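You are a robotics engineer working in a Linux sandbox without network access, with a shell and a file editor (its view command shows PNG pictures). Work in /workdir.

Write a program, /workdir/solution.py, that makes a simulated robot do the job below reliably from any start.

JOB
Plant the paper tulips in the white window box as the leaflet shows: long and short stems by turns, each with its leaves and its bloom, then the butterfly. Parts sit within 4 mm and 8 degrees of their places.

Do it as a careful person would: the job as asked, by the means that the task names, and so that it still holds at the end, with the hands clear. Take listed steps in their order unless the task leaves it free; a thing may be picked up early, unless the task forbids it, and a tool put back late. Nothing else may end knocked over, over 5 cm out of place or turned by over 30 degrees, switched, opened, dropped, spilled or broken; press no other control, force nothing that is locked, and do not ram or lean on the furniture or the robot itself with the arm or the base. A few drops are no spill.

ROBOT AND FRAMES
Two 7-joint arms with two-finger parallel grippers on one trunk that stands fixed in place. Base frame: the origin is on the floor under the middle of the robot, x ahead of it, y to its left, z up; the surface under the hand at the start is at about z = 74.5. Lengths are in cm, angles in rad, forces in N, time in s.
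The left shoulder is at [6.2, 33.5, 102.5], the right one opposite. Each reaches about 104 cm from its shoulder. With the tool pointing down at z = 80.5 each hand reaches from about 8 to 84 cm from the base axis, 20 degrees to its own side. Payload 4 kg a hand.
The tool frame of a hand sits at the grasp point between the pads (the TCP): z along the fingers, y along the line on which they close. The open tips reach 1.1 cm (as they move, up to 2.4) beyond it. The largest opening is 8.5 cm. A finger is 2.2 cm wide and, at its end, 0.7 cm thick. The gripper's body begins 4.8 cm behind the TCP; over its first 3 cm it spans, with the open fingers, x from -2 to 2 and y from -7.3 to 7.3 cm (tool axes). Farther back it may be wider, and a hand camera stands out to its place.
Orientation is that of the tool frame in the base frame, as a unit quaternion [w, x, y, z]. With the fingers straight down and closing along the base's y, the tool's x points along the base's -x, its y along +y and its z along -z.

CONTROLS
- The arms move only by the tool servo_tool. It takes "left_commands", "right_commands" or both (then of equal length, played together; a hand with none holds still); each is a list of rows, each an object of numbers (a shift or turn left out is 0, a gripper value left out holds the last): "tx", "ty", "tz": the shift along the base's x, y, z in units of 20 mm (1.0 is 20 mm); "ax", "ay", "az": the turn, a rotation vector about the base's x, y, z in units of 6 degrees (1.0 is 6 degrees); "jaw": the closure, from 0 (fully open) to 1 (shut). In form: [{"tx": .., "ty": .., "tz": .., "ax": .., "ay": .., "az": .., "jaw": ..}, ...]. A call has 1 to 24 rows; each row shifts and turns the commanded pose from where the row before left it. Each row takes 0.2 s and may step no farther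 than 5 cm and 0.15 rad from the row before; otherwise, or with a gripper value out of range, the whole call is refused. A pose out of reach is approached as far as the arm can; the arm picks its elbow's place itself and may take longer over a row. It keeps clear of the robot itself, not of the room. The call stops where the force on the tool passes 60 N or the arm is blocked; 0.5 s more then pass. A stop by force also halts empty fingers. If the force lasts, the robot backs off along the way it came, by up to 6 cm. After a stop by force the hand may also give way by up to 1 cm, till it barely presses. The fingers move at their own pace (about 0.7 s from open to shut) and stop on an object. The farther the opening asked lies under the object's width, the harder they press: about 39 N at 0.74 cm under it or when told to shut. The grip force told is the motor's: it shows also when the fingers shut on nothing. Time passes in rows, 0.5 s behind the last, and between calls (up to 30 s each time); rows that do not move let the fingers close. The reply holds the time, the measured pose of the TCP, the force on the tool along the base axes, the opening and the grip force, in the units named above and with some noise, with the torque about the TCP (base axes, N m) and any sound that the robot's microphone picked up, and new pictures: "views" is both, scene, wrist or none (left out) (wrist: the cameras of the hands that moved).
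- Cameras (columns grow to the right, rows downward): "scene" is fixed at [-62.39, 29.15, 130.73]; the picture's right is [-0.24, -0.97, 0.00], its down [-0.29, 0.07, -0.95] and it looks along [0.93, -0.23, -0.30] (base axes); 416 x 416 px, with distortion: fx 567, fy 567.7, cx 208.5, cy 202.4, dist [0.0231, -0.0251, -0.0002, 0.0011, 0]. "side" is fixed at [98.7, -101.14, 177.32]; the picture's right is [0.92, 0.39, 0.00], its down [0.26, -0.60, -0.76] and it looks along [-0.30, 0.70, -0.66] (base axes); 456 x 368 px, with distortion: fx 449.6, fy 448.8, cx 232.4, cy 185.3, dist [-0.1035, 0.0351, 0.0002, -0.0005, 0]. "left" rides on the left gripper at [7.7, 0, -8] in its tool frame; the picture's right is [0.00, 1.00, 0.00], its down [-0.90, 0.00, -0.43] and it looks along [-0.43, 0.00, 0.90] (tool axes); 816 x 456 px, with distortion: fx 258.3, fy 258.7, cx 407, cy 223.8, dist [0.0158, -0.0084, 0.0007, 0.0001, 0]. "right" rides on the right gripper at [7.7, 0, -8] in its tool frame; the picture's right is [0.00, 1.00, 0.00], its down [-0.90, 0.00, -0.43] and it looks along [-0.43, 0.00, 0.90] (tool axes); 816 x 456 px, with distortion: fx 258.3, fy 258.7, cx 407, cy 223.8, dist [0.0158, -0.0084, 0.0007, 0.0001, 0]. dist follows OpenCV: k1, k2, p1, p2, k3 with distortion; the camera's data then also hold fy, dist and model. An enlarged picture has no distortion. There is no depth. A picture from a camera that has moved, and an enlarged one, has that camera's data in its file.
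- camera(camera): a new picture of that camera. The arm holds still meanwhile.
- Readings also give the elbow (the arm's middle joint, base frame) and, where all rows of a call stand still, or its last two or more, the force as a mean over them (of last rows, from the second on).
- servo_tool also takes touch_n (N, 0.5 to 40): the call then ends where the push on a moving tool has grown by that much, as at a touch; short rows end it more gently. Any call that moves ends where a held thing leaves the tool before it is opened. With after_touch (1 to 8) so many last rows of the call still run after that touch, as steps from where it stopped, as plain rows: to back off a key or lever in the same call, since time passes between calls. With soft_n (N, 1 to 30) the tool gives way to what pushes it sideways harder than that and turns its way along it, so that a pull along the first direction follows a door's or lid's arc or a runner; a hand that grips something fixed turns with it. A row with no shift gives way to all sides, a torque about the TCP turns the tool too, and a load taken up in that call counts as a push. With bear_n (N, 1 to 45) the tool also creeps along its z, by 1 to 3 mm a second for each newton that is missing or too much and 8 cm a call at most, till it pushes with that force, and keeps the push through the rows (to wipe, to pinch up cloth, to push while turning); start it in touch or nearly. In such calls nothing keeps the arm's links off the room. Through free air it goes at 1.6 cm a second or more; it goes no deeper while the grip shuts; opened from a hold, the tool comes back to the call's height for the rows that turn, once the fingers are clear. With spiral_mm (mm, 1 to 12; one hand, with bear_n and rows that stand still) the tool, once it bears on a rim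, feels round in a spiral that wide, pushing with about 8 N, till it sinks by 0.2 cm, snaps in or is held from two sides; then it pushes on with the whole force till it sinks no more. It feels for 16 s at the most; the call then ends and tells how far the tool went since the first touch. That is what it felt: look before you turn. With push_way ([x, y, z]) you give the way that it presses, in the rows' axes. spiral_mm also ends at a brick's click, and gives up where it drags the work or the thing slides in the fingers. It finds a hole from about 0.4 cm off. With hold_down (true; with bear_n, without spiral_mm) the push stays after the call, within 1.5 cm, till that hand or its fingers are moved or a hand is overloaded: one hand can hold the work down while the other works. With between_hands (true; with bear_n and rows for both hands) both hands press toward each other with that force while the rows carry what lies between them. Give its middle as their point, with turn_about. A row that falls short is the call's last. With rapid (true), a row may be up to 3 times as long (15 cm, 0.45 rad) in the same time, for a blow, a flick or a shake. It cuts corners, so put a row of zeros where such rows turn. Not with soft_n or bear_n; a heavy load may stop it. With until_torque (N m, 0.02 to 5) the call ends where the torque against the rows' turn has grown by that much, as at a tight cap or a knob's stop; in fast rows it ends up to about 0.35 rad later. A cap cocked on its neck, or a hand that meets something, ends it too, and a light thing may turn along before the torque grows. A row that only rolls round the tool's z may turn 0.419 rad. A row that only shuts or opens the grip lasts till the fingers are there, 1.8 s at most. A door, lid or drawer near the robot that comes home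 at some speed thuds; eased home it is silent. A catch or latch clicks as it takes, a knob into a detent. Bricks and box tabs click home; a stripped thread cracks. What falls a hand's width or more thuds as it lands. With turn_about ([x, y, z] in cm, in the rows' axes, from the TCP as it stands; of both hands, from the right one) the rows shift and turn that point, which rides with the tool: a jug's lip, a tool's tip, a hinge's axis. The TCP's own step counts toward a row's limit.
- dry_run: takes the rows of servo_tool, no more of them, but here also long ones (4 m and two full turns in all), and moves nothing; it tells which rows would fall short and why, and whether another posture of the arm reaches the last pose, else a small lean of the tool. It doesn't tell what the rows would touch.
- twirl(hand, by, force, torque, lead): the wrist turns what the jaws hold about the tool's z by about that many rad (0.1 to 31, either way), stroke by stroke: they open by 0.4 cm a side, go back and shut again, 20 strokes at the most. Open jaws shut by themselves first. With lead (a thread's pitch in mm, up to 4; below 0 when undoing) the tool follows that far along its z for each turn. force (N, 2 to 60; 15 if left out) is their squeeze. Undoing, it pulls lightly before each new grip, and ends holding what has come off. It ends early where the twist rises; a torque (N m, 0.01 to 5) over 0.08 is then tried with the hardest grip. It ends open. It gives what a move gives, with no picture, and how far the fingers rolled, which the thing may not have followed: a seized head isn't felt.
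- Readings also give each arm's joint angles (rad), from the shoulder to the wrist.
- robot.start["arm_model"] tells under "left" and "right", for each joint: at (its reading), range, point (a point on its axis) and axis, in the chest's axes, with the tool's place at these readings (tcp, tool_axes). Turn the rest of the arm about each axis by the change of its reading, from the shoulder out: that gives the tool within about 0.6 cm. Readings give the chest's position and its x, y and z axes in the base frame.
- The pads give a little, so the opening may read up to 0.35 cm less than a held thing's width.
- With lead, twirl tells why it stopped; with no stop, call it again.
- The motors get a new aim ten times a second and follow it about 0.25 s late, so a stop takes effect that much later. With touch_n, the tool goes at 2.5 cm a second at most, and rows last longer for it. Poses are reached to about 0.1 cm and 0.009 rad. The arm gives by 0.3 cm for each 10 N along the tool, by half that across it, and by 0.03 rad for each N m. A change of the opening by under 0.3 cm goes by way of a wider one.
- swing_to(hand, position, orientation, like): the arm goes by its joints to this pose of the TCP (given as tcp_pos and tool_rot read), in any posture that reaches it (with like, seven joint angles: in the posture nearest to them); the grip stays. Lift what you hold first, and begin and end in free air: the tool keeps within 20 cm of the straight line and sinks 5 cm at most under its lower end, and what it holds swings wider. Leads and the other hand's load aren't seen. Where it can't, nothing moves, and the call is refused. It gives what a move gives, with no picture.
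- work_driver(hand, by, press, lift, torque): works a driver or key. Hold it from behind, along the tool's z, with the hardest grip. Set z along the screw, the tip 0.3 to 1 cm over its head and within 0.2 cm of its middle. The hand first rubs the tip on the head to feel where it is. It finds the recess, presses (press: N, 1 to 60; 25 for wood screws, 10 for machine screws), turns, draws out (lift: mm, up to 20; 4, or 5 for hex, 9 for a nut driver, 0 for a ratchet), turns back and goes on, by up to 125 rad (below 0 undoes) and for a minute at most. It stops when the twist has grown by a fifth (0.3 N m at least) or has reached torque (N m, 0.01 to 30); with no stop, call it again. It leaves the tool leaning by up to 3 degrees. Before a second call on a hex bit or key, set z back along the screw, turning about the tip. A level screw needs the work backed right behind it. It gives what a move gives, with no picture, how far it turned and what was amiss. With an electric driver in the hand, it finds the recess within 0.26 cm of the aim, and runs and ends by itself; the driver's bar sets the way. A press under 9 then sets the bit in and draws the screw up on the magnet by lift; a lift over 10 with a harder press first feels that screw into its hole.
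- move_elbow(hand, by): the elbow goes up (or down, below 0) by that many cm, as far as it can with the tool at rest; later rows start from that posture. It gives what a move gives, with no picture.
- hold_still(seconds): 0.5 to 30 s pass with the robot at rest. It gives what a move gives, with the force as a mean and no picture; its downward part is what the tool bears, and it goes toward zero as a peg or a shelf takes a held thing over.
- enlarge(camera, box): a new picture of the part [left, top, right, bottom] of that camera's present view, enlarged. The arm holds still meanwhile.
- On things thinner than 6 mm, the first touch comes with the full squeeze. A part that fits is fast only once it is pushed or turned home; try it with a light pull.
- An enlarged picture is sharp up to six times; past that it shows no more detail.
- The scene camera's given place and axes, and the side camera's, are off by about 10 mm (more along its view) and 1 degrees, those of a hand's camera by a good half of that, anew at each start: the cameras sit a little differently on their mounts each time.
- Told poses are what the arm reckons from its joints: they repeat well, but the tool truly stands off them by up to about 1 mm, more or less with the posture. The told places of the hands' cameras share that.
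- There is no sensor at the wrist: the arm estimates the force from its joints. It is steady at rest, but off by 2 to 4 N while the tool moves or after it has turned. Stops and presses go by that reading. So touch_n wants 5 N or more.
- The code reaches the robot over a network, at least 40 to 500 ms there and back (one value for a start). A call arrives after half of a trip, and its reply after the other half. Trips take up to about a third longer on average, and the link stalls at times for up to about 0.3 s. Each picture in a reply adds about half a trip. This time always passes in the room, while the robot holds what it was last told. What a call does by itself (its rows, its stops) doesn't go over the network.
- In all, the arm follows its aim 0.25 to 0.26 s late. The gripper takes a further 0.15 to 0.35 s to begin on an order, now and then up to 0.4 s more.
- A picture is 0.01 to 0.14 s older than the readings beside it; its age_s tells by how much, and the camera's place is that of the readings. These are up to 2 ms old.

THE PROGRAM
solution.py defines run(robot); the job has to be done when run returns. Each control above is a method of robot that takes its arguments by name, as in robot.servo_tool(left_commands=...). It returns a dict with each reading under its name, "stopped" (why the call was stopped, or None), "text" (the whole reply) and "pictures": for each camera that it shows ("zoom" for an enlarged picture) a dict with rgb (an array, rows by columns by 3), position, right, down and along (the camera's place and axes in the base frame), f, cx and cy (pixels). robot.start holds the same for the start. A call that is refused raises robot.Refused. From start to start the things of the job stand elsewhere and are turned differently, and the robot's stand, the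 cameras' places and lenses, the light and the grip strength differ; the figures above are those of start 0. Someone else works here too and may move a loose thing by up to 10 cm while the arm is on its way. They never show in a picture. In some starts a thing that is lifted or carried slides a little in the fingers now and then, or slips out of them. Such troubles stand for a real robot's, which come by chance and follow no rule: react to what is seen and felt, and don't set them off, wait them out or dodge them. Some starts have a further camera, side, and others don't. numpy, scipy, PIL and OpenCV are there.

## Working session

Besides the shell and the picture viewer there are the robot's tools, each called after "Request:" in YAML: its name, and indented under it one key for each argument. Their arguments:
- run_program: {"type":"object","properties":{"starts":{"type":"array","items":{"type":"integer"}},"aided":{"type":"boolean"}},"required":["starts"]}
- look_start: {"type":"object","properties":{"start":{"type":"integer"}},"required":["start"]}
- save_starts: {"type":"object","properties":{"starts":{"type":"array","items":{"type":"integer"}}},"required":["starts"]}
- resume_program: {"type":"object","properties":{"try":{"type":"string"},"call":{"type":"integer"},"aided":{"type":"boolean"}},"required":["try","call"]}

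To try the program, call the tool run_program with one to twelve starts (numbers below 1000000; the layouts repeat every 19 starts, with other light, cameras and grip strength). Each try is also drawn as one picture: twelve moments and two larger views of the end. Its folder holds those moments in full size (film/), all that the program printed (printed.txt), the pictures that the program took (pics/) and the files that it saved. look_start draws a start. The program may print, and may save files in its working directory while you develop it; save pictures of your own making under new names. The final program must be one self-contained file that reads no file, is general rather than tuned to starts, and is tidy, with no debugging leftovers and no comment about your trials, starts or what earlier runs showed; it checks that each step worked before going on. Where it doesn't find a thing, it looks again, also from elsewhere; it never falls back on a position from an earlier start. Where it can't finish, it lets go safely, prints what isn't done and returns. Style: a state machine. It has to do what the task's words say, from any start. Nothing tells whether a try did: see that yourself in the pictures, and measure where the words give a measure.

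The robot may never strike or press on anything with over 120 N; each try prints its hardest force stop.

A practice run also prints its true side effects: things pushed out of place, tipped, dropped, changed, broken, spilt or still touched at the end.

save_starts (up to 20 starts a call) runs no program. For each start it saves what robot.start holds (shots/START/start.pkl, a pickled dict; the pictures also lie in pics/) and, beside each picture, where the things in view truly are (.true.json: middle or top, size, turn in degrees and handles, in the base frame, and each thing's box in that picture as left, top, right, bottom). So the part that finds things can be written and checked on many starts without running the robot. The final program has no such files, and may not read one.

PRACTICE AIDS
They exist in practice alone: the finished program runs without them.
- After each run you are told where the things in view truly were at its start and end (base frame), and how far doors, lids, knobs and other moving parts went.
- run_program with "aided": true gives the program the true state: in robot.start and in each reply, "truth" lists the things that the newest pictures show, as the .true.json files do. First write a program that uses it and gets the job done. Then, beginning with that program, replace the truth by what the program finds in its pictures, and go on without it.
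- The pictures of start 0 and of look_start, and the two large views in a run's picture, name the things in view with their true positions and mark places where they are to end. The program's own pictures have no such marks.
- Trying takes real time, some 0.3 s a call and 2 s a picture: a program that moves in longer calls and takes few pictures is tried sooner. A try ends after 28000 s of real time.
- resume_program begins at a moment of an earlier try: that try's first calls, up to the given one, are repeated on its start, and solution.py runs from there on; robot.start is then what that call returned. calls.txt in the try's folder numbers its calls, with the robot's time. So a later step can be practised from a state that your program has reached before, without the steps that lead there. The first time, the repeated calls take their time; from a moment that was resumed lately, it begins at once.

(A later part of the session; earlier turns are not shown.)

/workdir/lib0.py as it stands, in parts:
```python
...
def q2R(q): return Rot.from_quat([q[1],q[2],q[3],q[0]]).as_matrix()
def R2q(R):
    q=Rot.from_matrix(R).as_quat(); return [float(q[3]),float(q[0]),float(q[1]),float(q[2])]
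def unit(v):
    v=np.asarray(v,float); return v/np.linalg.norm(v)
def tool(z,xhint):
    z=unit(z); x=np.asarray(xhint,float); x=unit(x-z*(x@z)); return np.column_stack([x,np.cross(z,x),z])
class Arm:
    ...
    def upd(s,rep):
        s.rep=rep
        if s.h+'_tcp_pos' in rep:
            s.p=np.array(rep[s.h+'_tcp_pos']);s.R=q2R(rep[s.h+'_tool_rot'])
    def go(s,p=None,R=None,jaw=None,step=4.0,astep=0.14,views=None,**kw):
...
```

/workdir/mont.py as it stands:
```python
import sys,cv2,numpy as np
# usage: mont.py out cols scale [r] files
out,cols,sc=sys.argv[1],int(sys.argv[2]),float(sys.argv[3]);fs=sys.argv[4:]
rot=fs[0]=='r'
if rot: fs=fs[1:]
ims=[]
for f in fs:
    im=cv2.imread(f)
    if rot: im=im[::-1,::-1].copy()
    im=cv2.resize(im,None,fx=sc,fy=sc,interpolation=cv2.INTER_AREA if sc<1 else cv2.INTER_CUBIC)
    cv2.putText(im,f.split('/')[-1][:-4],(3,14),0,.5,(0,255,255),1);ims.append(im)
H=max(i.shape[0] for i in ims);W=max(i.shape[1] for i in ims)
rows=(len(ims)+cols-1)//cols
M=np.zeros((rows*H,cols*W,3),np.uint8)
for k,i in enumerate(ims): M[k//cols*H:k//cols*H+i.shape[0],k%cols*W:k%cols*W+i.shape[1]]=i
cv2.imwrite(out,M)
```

View /workdir/tmp/a.png

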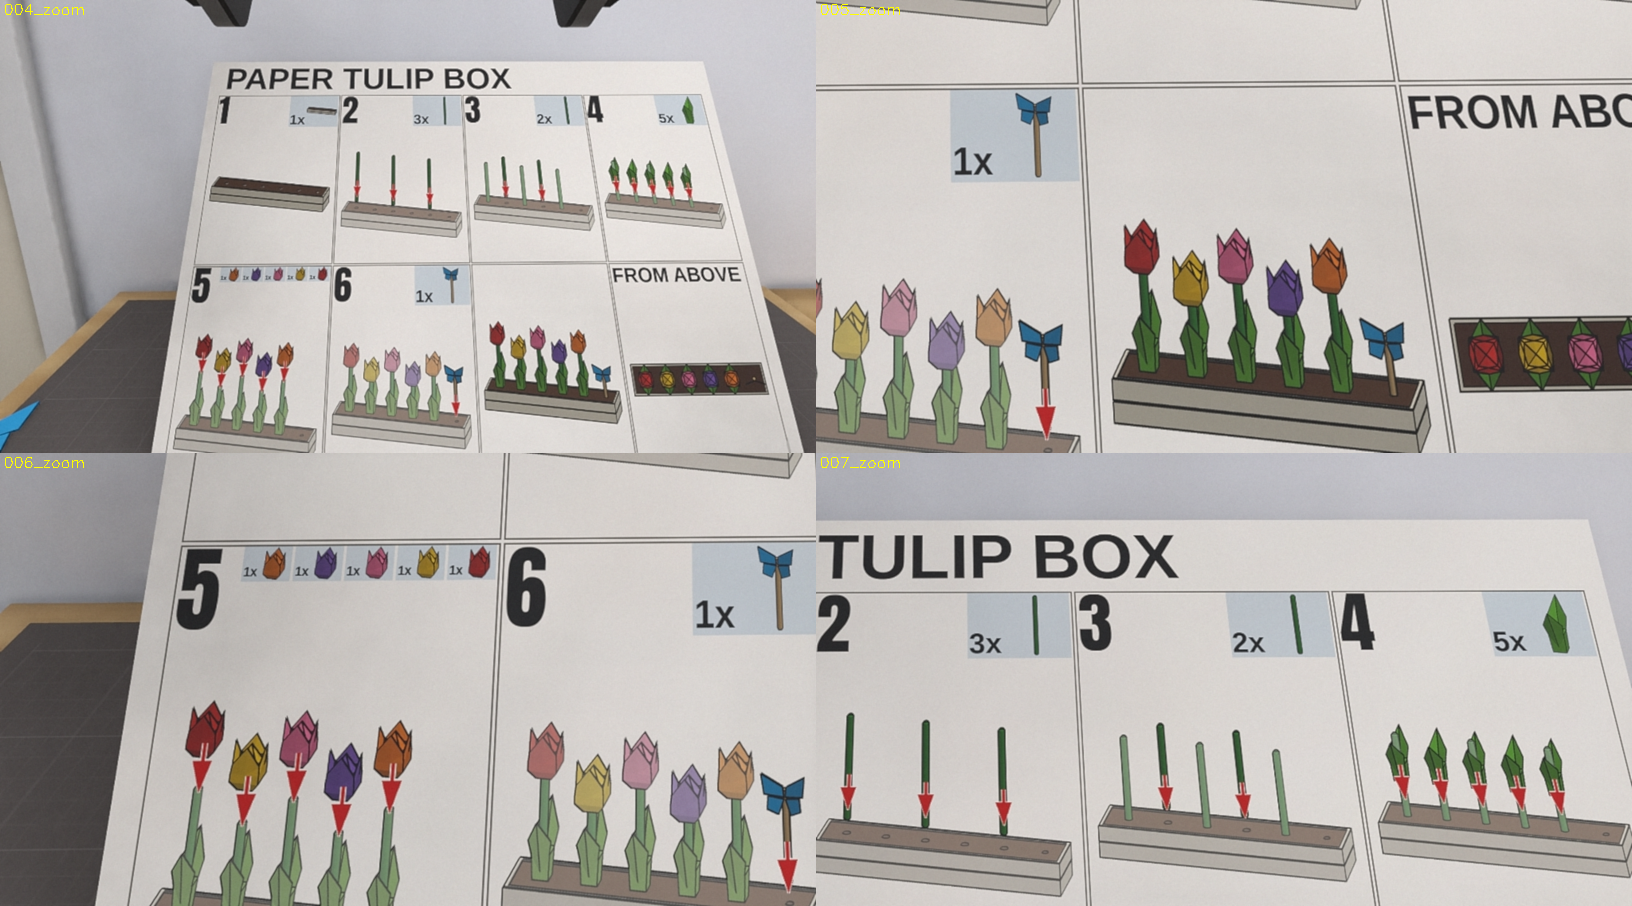

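View /workdir/tmp/b.png

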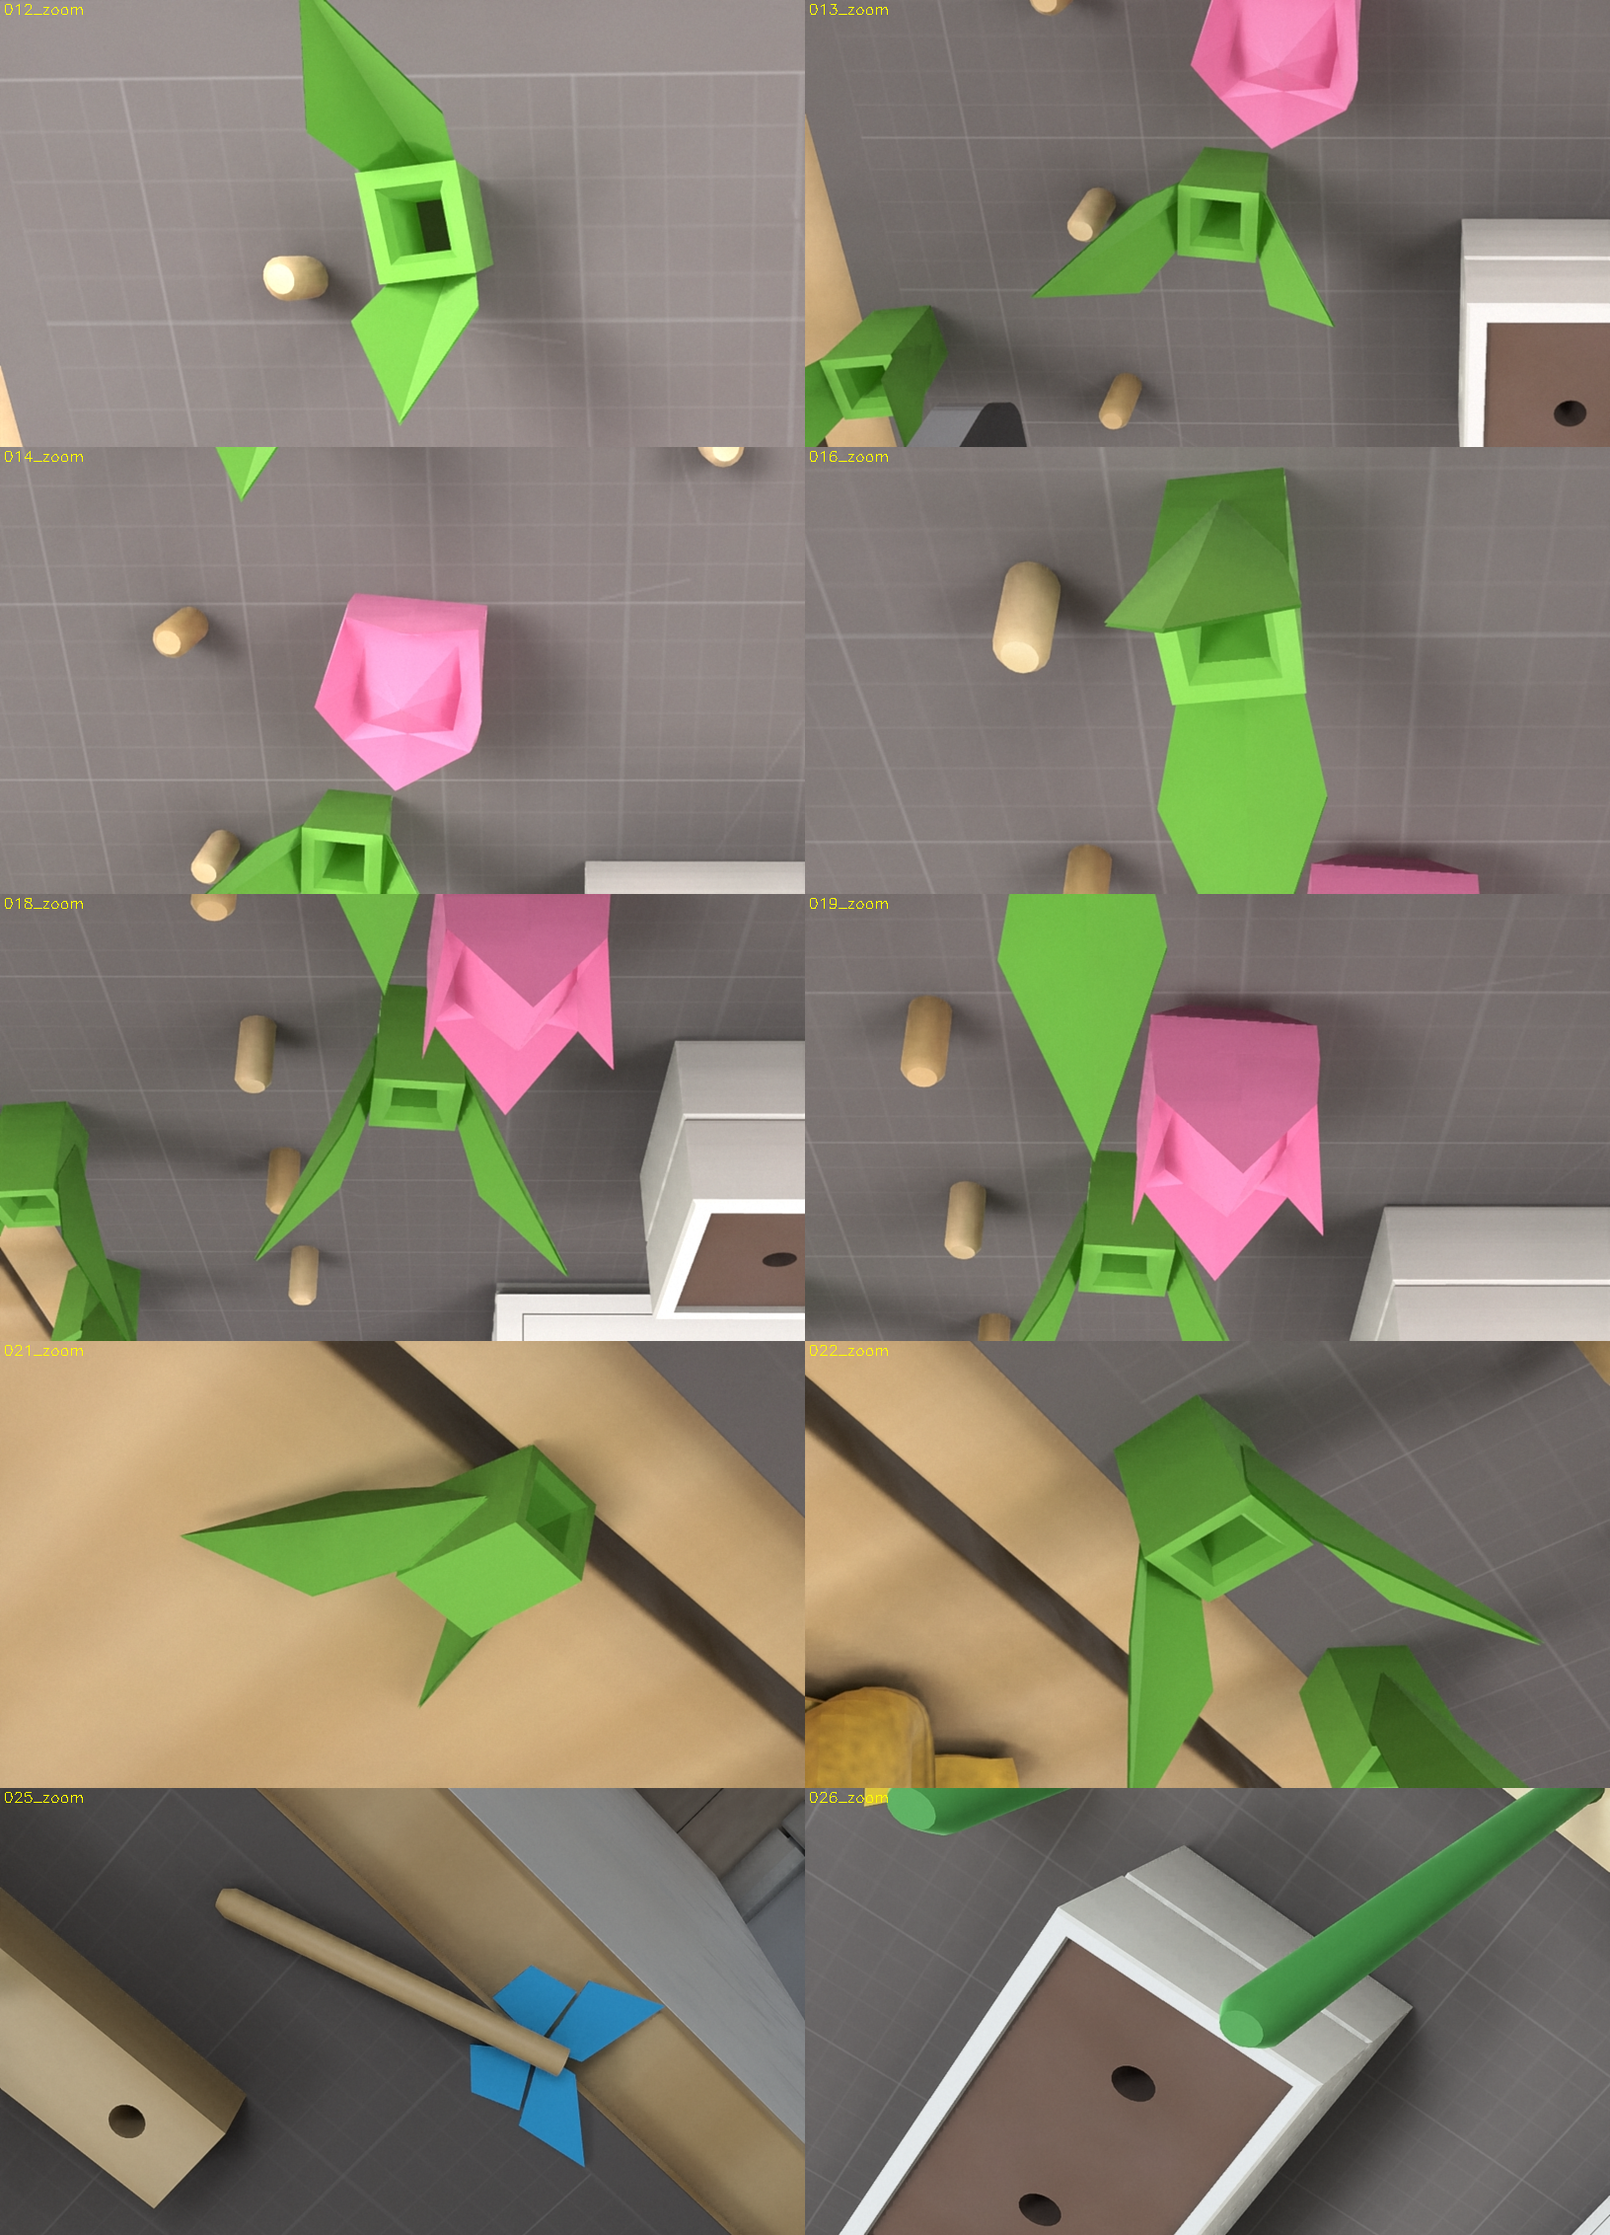

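```bash
cd /workdir; cat >> lib0.py <<'E'
def proj(c,P):
    d=np.asarray(P,float)-c['position']; return np.array([c['cx']+c['f']*(d@c['right'])/(d@c['along']),c['cy']+c['f']*(d@c['down'])/(d@c['along'])])
def cam(A):
    return dict(position=A.p+A.R@[7.7,0,-8],right=A.R@[0,1,0],down=A.R@[-.9026,0,-.4305],along=A.R@[-.4305,0,.9026],f=258.3,cx=407,cy=223.8)
LOG=[]
def zoom(robot,A,P,w,tag=''):
    c=cam(A);u,v=proj(c,P);h=w*456/816
    u=np.clip(u,w/2,816-w/2);v=np.clip(v,h/2,456-h/2)
    r=robot.enlarge(camera=A.h,box=[int(u-w/2),int(v-h/2),int(u+w/2),int(v+h/2)])
    LOG.append((tag,r));return r
def lookpose(P,dist,az,el,roll=0):
    # camera at distance dist from P, looking along azimuth az, el below the horizon; roll 0 = camera on top
    az,el=np.radians([az,el]);al=np.array([np.cos(az)*np.cos(el),np.sin(az)*np.cos(el),-np.sin(el)])
    right=np.array([np.sin(az),-np.cos(az),0]);right=Rot.from_rotvec(al*np.radians(roll)).apply(right)
    down=np.cross(al,right)
    R=np.column_stack([right,down,al])@np.column_stack([[0,1,0],[-.9026,0,-.4305],[-.4305,0,.9026]]).T
    R=Rot.from_matrix(R).as_matrix()
    return np.asarray(P)-al*dist-R@[7.7,0,-8],R
def swing(A,p,R,**k):
    try:
        r=A.r.swing_to(hand=A.h,position=[float(x) for x in p],orientation=R2q(R),**k);A.upd(r)
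        print('swing',r['stopped'],r['time'],np.round(A.p-p,2),r[A.h+'_joint angles'],r[A.h+'_elbow']);return True
    except A.r.Refused as e:
        print('refused',e);return False
E
cat lib0.py > solution.py; cat >> solution.py <<'E'
def run(robot):
    t0=time.time()
    A=Arm(robot,'right');B=Arm(robot,'left')
    n=unit([1,1,0])
    # gripper, from the side and the front
    B.go([50,10,112],tool([0,0,-1],[-1,0,0]))
    p,R=lookpose([50,10,118],32,90,0);swing(A,p,R,like=[0,0.3,0,1.6,0,0.5,0])
    zoom(robot,A,[50,10,118],420,'gside')
    B.go(R=tool([0,0,-1],[0,1,0]))
    for j in (0,.45,.76,1):
        B.go(jaw=j);r=robot.hold_still(seconds=1);print(j,r['left_grip_width']);zoom(robot,A,[50,10,118],420,'gfront')
    B.go([40,40,112],tool([0,0,-1],[-1,0,0]),jaw=0)
    print(time.time()-t0)
    C=np.array([70,-19,80.])
    for d,az,el,roll in ((30,45,80,0),(32,0,60,0),(32,80,60,0),(28,45,55,0),(30,20,80,60),(30,20,85,-60),(30,-20,70,0)):
        p,R=lookpose(C,d,az,el,roll);A.go(p,R,views='wrist');LOG.append(('wide',A.rep));print(A.rep['right_joint angles'],A.p-p)
        zoom(robot,A,C,400,'box')
    print(time.time()-t0)
    P=np.array([88.5,-21,83.]);p,R=lookpose(P,22,45,50);A.go(p,R,views='wrist')
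    zoom(robot,A,P,140,'above');zoom(robot,A,P+[-3,3,0],200,'above')
    pickle.dump(LOG,open('log.pkl','wb'))
E
```

```text
(no output)
```

Request:
run_program:
  starts: [9]

```text
start 9: the program ran to its end; ended at 39 s after 34 calls; force stops 0; side effects: none; picture: runs/004_start9/film.png
truly, at the start (base frame, cm): long paper stem middle [46.1, 0.2, 83.4], turned -45.0 degrees; paper leaf pair middle [74.5, -44.5, 78.9], turned 141.0 degrees; red paper tulip middle [61.8, -34.8, 77.9], turned -77.0 degrees; short paper stem middle [39.1, -6.9, 81.9], turned -45.0 degrees; paper leaf pair middle [93.4, -50.5, 74.5], turned 133.0 degrees; yellow paper tulip middle [51.2, -7.9, 77.9], turned -10.0 degrees; long paper stem middle [49.7, 3.7, 83.4], turned -45.0 degrees; paper leaf pair middle [83.4, -34.6, 78.9], turned -141.0 degrees; pink paper tulip middle [78.4, -36.7, 77.9], turned -141.0 degrees; short paper stem middle [42.6, -3.4, 81.9], turned -45.0 degrees; paper leaf pair middle [94.6, -38.3, 78.9], turned -129.0 degrees; purple paper tulip middle [51.3, -21.6, 77.9], turned 148.0 degrees; long paper stem middle [53.2, 7.2, 83.4], turned -45.0 degrees; paper leaf pair middle [102.1, -31.7, 78.9], turned 92.0 degrees; orange paper tulip middle [64.9, -26.7, 77.9], turned 122.0 degrees; blue butterfly pick middle [54.3, 18.5, 75.6], turned 153.0 degrees
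truly, at the end (base frame, cm): long paper stem middle [46.1, 0.2, 83.4], turned -45.0 degrees; paper leaf pair middle [74.5, -44.5, 78.9], turned 141.0 degrees; red paper tulip middle [61.8, -34.8, 77.9], turned -77.0 degrees; short paper stem middle [39.1, -6.9, 81.9], turned -45.0 degrees; paper leaf pair middle [93.4, -50.5, 74.5], turned 133.0 degrees; yellow paper tulip middle [51.2, -7.9, 77.9], turned -10.0 degrees; long paper stem middle [49.7, 3.7, 83.4], turned -45.0 degrees; paper leaf pair middle [83.4, -34.6, 78.9], turned -141.0 degrees; pink paper tulip middle [78.4, -36.7, 77.9], turned -141.0 degrees; short paper stem middle [42.6, -3.4, 81.9], turned -45.0 degrees; paper leaf pair middle [94.6, -38.3, 78.9], turned -129.0 degrees; purple paper tulip middle [51.3, -21.6, 77.9], turned 148.0 degrees; long paper stem middle [53.2, 7.2, 83.4], turned -45.0 degrees; paper leaf pair middle [102.1, -31.7, 78.9], turned 92.0 degrees; orange paper tulip middle [64.9, -26.7, 77.9], turned 122.0 degrees; blue butterfly pick middle [54.3, 18.5, 75.6], turned 153.0 degrees
refused it found no way there; nothing moved
0 8.53
0.45 4.71
0.76 2.05
1 0.0
29.02696943283081
[0.394, 0.953, 1.77, 1.611, -1.129, 2.053, -3.058] [-16.19855802 -15.77855802   2.96007778]
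[0.398, 0.953, 1.772, 1.62, -1.129, 2.049, -3.063] [ -7.32150363 -20.54         4.58424512]
[0.398, 0.955, 1.77, 1.621, -1.129, 2.047, -3.061] [-18.6991257   -6.99067803   4.47424512]
[0.391, 0.953, 1.761, 1.623, -1.136, 2.049, -3.06] [-11.92600873 -11.42600873   8.90492195]
[0.393, 0.953, 1.765, 1.627, -1.138, 2.047, -3.065] [-15.20315387 -21.64669978   2.33567337]
[0.394, 0.955, 1.765, 1.632, -1.136, 2.046, -3.063] [-18.8933296  -16.38933933   1.89241205]
[0.398, 0.953, 1.766, 1.642, -1.143, 2.042, -3.067] [-11.67838246 -23.75371043   3.988529  ]
59.41396379470825
```

```bash
cd /workdir; ls runs/004*/ runs/004*/pics/*.png
```

```text
runs/004_start9/pics/000_left.png
runs/004_start9/pics/000_right.png
runs/004_start9/pics/000_scene.png
runs/004_start9/pics/000_side.png
runs/004_start9/pics/003_zoom.png
runs/004_start9/pics/008_zoom.png
runs/004_start9/pics/012_zoom.png
runs/004_start9/pics/015_zoom.png
runs/004_start9/pics/019_zoom.png
runs/004_start9/pics/021_right.png
runs/004_start9/pics/023_zoom.png
runs/004_start9/pics/024_right.png
runs/004_start9/pics/025_zoom.png
runs/004_start9/pics/026_right.png
runs/004_start9/pics/027_zoom.png
runs/004_start9/pics/028_right.png
runs/004_start9/pics/030_zoom.png
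runs/004_start9/pics/031_right.png
runs/004_start9/pics/032_zoom.png
runs/004_start9/pics/033_right.png
runs/004_start9/pics/034_zoom.png
runs/004_start9/pics/035_right.png
runs/004_start9/pics/037_zoom.png
runs/004_start9/pics/038_right.png
runs/004_start9/pics/039_zoom.png
runs/004_start9/pics/040_zoom.png

runs/004_start9/:
calls.txt
film
film.png
log.pkl
pics
printed.txt
solution.py
```

```bash
cd /workdir; cat > tmp/k.py <<'E'
import pickle,numpy as np
from scipy.spatial.transform import Rotation as Rot
np.set_printoptions(precision=3,suppress=True,linewidth=150)
for st in (0,7):
  s=pickle.load(open(f'shots/{st}/start.pkl','rb'))
  for h in ('left','right'):
    m=s['arm_model'][h];T=np.eye(4);print(st,h)
    for i in range(7):
        a=np.array(m['axis'][i]);a/=np.linalg.norm(a);p=np.array(m['point'][i])
        print(i,T[:3,:3]@a,T[:3,:3]@p+T[:3,3])
        R=Rot.from_rotvec(-a*m['at'][i]).as_matrix();E=np.eye(4);E[:3,:3]=R;E[:3,3]=p-R@p;T=T@E
    print(T[:3,:3]@m['tcp']+T[:3,3],(T[:3,:3]@np.array(m['tool_axes']).T).T)
E
python3 tmp/k.py
```

```text
0 left
0 [ 0.  0. -1.] [  6.    33.   -12.84]
1 [0. 1. 0.] [ 6.001 33.542  0.   ]
2 [0. 0. 1.] [ 5.997 34.173 21.035]
3 [ 0.  1. -0.] [ 6.002 33.534 42.075]
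4 [-0.  0.  1.] [ 6.004 32.892 62.914]
5 [ 0.  1. -0.] [ 6.001 32.879 73.509]
6 [-0.  0.  1.] [ 5.996 32.862 90.249]
[  5.993  32.862 104.46 ] [[-1. -0. -0.]
 [ 0. -1.  0.]
 [-0.  0.  1.]]
0 right
0 [0. 0. 1.] [  6.   -33.   -12.84]
1 [0. 1. 0.] [  6.    -33.535  -0.   ]
2 [-0.  0. -1.] [  5.998 -34.177  21.038]
3 [0. 1. 0.] [  6.001 -33.542  42.079]
4 [-0. -0. -1.] [  6.008 -32.908  62.925]
5 [0. 1. 0.] [  6.008 -32.881  73.514]
6 [-0.  0. -1.] [  6.006 -32.871  90.264]
[  6.004 -32.873 104.464] [[-1.  0.  0.]
 [-0. -1. -0.]
 [ 0. -0.  1.]]
7 left
0 [ 0.  0. -1.] [  6.    33.   -12.84]
1 [-0.  1.  0.] [ 5.996 33.54   0.   ]
2 [ 0. -0.  1.] [ 5.996 34.174 21.042]
3 [-0.  1.  0.] [ 6.    33.537 42.075]
4 [ 0. -0.  1.] [ 5.998 32.904 62.919]
5 [0. 1. 0.] [ 6.001 32.882 73.509]
6 [ 0. -0.  1.] [ 5.999 32.867 90.249]
[  5.996  32.866 104.46 ] [[-1.  0.  0.]
 [-0. -1. -0.]
 [ 0. -0.  1.]]
7 right
0 [0. 0. 1.] [  6.   -33.   -12.84]
1 [-0.  1.  0.] [  6.002 -33.541   0.   ]
2 [ 0.  0. -1.] [  6.005 -34.175  21.037]
3 [-0.  1.  0.] [  6.    -33.535  42.081]
4 [ 0.  0. -1.] [  6.    -32.898  62.928]
5 [0. 1. 0.] [  6.006 -32.877  73.519]
6 [ 0.  0. -1.] [  6.    -32.863  90.259]
[  5.993 -32.858 104.469] [[-1. -0. -0.]
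 [ 0. -1. -0.]
 [-0. -0.  1.]]
```

```bash
cd /workdir; cat >> lib0.py <<'E'
SIGN={'right':np.array([1,1,-1,1,-1,1,-1.]),'left':np.array([-1,1,1,1,1,1,1.])}
SH={'right':np.array([6,-33,102.48]),'left':np.array([6,33,102.48])}
LO=np.array([-3.054,-2.199,-3.054,.035,-3.054,-2.042,-3.054]);HI=np.array([3.054,2.199,3.054,2.53,3.054,2.042,3.054])
def ik(h,p,R,psi=np.radians(np.arange(-90,91,5))):
    a,b=42.08,31.44;w=p-30.95*R[:,2]-SH[h];d=np.linalg.norm(w)
    c=(d*d-a*a-b*b)/(2*a*b)
    if abs(c)>=1: return np.zeros((0,7)),psi[:0]
    n=w/d;up=unit(np.array([0,0,1.])-n*n[2]);sd=np.cross(n,up)
    l=(a*a-b*b+d*d)/(2*d);E=n*l+np.sqrt(a*a-l*l)*(np.cos(psi)[:,None]*up+np.sin(psi)[:,None]*sd)
    e=E/a;f=(w-E)/b;out=[]
    for s2 in (1,-1):
        t1=np.arctan2(s2*e[:,1],s2*e[:,0]);t2=s2*np.arccos(e[:,2])
        M=Rot.from_euler('ZY',np.c_[t1,t2]);g=M.inv().apply(f);t3=np.arctan2(g[:,1],g[:,0]);t4=np.full_like(t1,np.arccos(c))
        W=(M*Rot.from_euler('ZY',np.c_[t3,t4])).inv().as_matrix()@(R@np.diag([-1,-1,1.]))
        for s6 in (1,-1):
            out.append(np.c_[t1,t2,t3,t4,np.arctan2(s6*W[:,1,2],s6*W[:,0,2]),s6*np.arccos(W[:,2,2].clip(-1,1)),np.arctan2(s6*W[:,2,1],-s6*W[:,2,0])]*SIGN[h])
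    q=np.vstack(out);ps=np.tile(psi,4);ok=((q>LO+.05)&(q<HI-.05)).all(1)
    return q[ok],ps[ok]
def best(h,p,R):
    q,ps=ik(h,np.asarray(p,float),R)
    if not len(q): return None
    c=2*ps**2+((q/HI)**2*[3,1,3,0,2,1,1]).sum(1)
    return q[c.argmin()]
def sw(A,p,R):
    q=best(A.h,p,R);print('want',None if q is None else q.round(2))
    return q is not None and swing(A,p,R,like=[float(x) for x in q])
E
cat lib0.py > solution.py; cat >> solution.py <<'E'
def run(robot):
    t0=time.time()
    A=Arm(robot,'right');B=Arm(robot,'left')
    n=unit([1,1,0])
    B.go([60,10,112],tool([0,0,-1],[-1,0,0]))
    p,R=lookpose([60,10,120],38,70,10);sw(A,p,R)
    B.go(R=tool([0,0,-1],[-np.sin(1.22),np.cos(1.22),0]))
    zoom(robot,A,[60,10,122],330,'gside')
    B.go(R=tool([0,0,-1],[-np.cos(1.22),-np.sin(1.22),0]))
    for j in (0,.45,.76,1):
        B.go(jaw=j);r=robot.hold_still(seconds=1);print(j,r['left_grip_width']);zoom(robot,A,[60,10,122],330,'gfront')
    B.go([40,40,112],tool([0,0,-1],[-1,0,0]),jaw=0)
    print(time.time()-t0)
    C=np.array([70,-19,80.])
    p,R=lookpose(C,45,0,70);sw(A,p,R)
    for d,az,el,roll in ((35,45,80,0),(32,0,70,0),(32,70,70,0),(30,45,60,0),(30,20,80,60),(30,20,85,-60),(33,-20,75,0)):
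        p,R=lookpose(C,d,az,el,roll);A.go(p,R,views='wrist');LOG.append(('wide',A.rep));print(A.rep['right_joint angles'],A.rep['right_elbow'],A.p-p,best('right',p,R))
        zoom(robot,A,C,400,'box')
    print(time.time()-t0)
    P=np.array([88.5,-21,83.]);p,R=lookpose(P,22,35,65);A.go(p,R,views='wrist')
    zoom(robot,A,P,140,'above');zoom(robot,A,P+[-3,3,0],200,'above')
    pickle.dump(LOG,open('log.pkl','wb'))
E
python3 -c "
from lib0 import *
import pickle
s=pickle.load(open('shots/0/start.pkl','rb'))
for h in SH:
  q,ps=ik(h,np.array(s[h+'_tcp_pos']),q2R(s[h+'_tool_rot']));i=np.abs(q-s[h+'_joint angles']).sum(1).argmin();print(q[i].round(2),ps[i],s[h+'_joint angles'])
C=np.array([70,-19,80.])
for d,az,el,roll in ((35,45,80,0),(32,0,70,0),(32,70,70,0),(30,45,60,0),(30,20,80,60),(30,20,85,-60),(33,-20,75,0)):
  p,R=lookpose(C,d,az,el,roll);print(p.round(1),R[:,2].round(2),best('right',p,R))
p,R=lookpose([60,10,120],38,70,10);print(p,R[:,2],best('right',p,R))
p,R=lookpose([88.5,-21,83],22,35,65);print(p,R[:,2],best('right',p,R))
"
```

```text
[ 0.33  0.4  -0.37  1.32  0.14  1.45  2.45] 0.17453292519943295 [0.363, 0.401, -0.319, 1.309, 0.124, 1.45, 2.466]
[ 0.4   0.52  0.98  1.47 -0.44  1.39 -2.54] 0.5235987755982988 [0.396, 0.482, 0.955, 1.492, -0.394, 1.374, -2.56]
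[ 64.6 -24.4 103.5] [ 0.41  0.41 -0.81] [-0.21675199  0.42279862 -0.1856698   1.55324748 -0.52955652  0.81205228
  1.14794543]
[ 59.4 -19.   99. ] [ 0.71  0.   -0.7 ] [ 0.97867425  0.35630569  0.71481303  2.06432444  0.68585637  0.06660182
 -1.05551305]
[ 66.4 -29.   99. ] [ 0.24  0.67 -0.7 ] [-0.37724896  0.70602913 -0.12797992  1.32619847 -0.7802822   1.18221707
  1.83837773]
[ 61.  -28.   95.1] [ 0.58  0.58 -0.57] [-3.39975618e-01  5.36684690e-01 -9.19271225e-17  2.00835072e+00
  1.60370008e+00 -8.39200935e-01 -7.49574832e-01]
[ 64.2 -17.9  98.9] [ 0.47 -0.22 -0.85] [ 0.57252674  0.51541609  0.16095008  1.5195468   0.48012277  0.80715264
 -1.46152145]
[ 67.8 -23.   99.2] [ 0.15  0.45 -0.88] [-0.1315371   0.6999091  -0.12514146  1.13887202 -0.42449063  1.19624364
  1.58995707]
[ 61.4 -15.9 100.8] [ 0.61 -0.22 -0.76] [ 5.82488459e-01  4.15791866e-01 -1.12155055e-16  1.71304210e+00
  8.69793992e-01  7.50532560e-01 -1.51072935e+00]
[ 50.54109028 -15.98814087 121.31642358] [0.32958252 0.90552053 0.26722262] [-3.10364181e-01  4.81834766e-01  9.67399269e-17  2.10489538e+00
  1.39356181e+00 -1.77980400e+00 -5.68232799e-01]
[ 81.92828085 -25.60156729  91.90861541] [ 0.63206934  0.44257971 -0.63609084] [-0.23472213  0.85671015 -0.22886818  1.36501013 -1.04618617  0.45104371
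  1.61289229]
```

Request:
run_program:
  starts: [9]

```text
start 9: the program ran to its end; ended at 63 s after 36 calls; force stops 0; side effects: none; picture: runs/005_start9/film.png
truly, at the start (base frame, cm): long paper stem middle [46.1, 0.2, 83.4], turned -45.0 degrees; paper leaf pair middle [74.5, -44.5, 78.9], turned 141.0 degrees; red paper tulip middle [61.8, -34.8, 77.9], turned -77.0 degrees; short paper stem middle [39.1, -6.9, 81.9], turned -45.0 degrees; paper leaf pair middle [93.4, -50.5, 74.5], turned 133.0 degrees; yellow paper tulip middle [51.2, -7.9, 77.9], turned -10.0 degrees; long paper stem middle [49.7, 3.7, 83.4], turned -45.0 degrees; paper leaf pair middle [83.4, -34.6, 78.9], turned -141.0 degrees; pink paper tulip middle [78.4, -36.7, 77.9], turned -141.0 degrees; short paper stem middle [42.6, -3.4, 81.9], turned -45.0 degrees; paper leaf pair middle [94.6, -38.3, 78.9], turned -129.0 degrees; purple paper tulip middle [51.3, -21.6, 77.9], turned 148.0 degrees; long paper stem middle [53.2, 7.2, 83.4], turned -45.0 degrees; paper leaf pair middle [102.1, -31.7, 78.9], turned 92.0 degrees; orange paper tulip middle [64.9, -26.7, 77.9], turned 122.0 degrees; blue butterfly pick middle [54.3, 18.5, 75.6], turned 153.0 degrees
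truly, at the end (base frame, cm): long paper stem middle [46.1, 0.2, 83.4], turned -45.0 degrees; paper leaf pair middle [74.5, -44.5, 78.9], turned 141.0 degrees; red paper tulip middle [61.8, -34.8, 77.9], turned -77.0 degrees; short paper stem middle [39.1, -6.9, 81.9], turned -45.0 degrees; paper leaf pair middle [93.4, -50.5, 74.5], turned 133.0 degrees; yellow paper tulip middle [51.2, -7.9, 77.9], turned -10.0 degrees; long paper stem middle [49.7, 3.7, 83.4], turned -45.0 degrees; paper leaf pair middle [83.4, -34.6, 78.9], turned -141.0 degrees; pink paper tulip middle [78.4, -36.7, 77.9], turned -141.0 degrees; short paper stem middle [42.6, -3.4, 81.9], turned -45.0 degrees; paper leaf pair middle [94.6, -38.3, 78.9], turned -129.0 degrees; purple paper tulip middle [51.3, -21.6, 77.9], turned 148.0 degrees; long paper stem middle [53.2, 7.2, 83.4], turned -45.0 degrees; paper leaf pair middle [102.1, -31.7, 78.9], turned 92.0 degrees; orange paper tulip middle [64.9, -26.7, 77.9], turned 122.0 degrees; blue butterfly pick middle [54.3, 18.5, 75.6], turned 153.0 degrees
want [-0.31  0.48  0.    2.1   1.39 -1.78 -0.57]
refused it found no way there; nothing moved
0 8.53
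0.45 4.71
0.76 2.05
1 0.0
32.031710624694824
want [ 0.48  0.03 -0.    1.93  0.67  0.56 -0.94]
swing None 30.3 [0.01 0.03 0.02] [0.284, 0.031, -0.195, 1.915, 0.661, 0.565, -0.929] [7.3, -33.19, 144.5]
[-0.576, 0.527, -0.757, 1.545, -0.094, 0.723, 0.819] [23.11, -44.91, 139.12] [-0.074619    0.075381   -0.06396099] [-0.21675199  0.42279862 -0.1856698   1.55324748 -0.52955652  0.81205228
  1.14794543]
[1.049, 0.351, 0.813, 2.077, 0.101, 0.066, -0.468] [14.08, -20.41, 141.81] [0.04582381 0.02       0.08914376] [ 0.97867425  0.35630569  0.71481303  2.06432444  0.68585637  0.06660182
 -1.05551305]
[-0.86, 1.162, -1.456, 1.299, 0.511, 1.058, 0.976] [30.2, -62.81, 119.81] [-0.00233402 -0.05559485 -0.03085624] [-0.37724896  0.70602913 -0.12797992  1.32619847 -0.7802822   1.18221707
  1.83837773]
[-1.108, 1.056, -1.347, 1.984, 0.962, 0.218, 0.22] [21.2, -66.0, 123.81] [-0.05130963  0.04869037 -0.02370408] [-3.39975618e-01  5.36684690e-01 -9.19271225e-17  2.00835072e+00
  1.60370008e+00 -8.39200935e-01 -7.49574832e-01]
[0.963, 0.602, 0.819, 1.543, -0.082, 0.744, -1.019] [20.52, -13.49, 136.9] [-0.05315387 -0.06669978 -0.14432663] [ 0.57252674  0.51541609  0.16095008  1.5195468   0.48012277  0.80715264
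 -1.46152145]
[-0.375, 0.794, -0.667, 1.114, 0.002, 1.148, 1.335] [33.41, -44.51, 132.31] [ 0.1066704  -0.01933933 -0.00758795] [-0.1315371   0.6999091  -0.12514146  1.13887202 -0.42449063  1.19624364
  1.58995707]
[1.246, 0.565, 1.021, 1.738, 0.005, 0.541, -0.792] [14.1, -11.51, 137.7] [-0.01412193 -0.05684227 -0.06156536] [ 5.82488459e-01  4.15791866e-01 -1.12155055e-16  1.71304210e+00
  8.69793992e-01  7.50532560e-01 -1.51072935e+00]
82.985276222229
```

```bash
cd /workdir; cd runs/005*/pics; ls *.png | tr '\n' ' '; python3 /workdir/mont.py /workdir/tmp/a.png 2 1 $(ls *_zoom.png | head -5) $(ls *_zoom.png | tail -3)
```

```text
000_left.png 000_right.png 000_scene.png 000_side.png 004_zoom.png 009_zoom.png 013_zoom.png 016_zoom.png 020_zoom.png 025_right.png 026_zoom.png 027_right.png 029_zoom.png 030_right.png 031_zoom.png 032_right.png 034_zoom.png 035_right.png 036_zoom.png 038_right.png 039_zoom.png 040_right.png 042_zoom.png 043_right.png 044_zoom.png 045_zoom.png 
```

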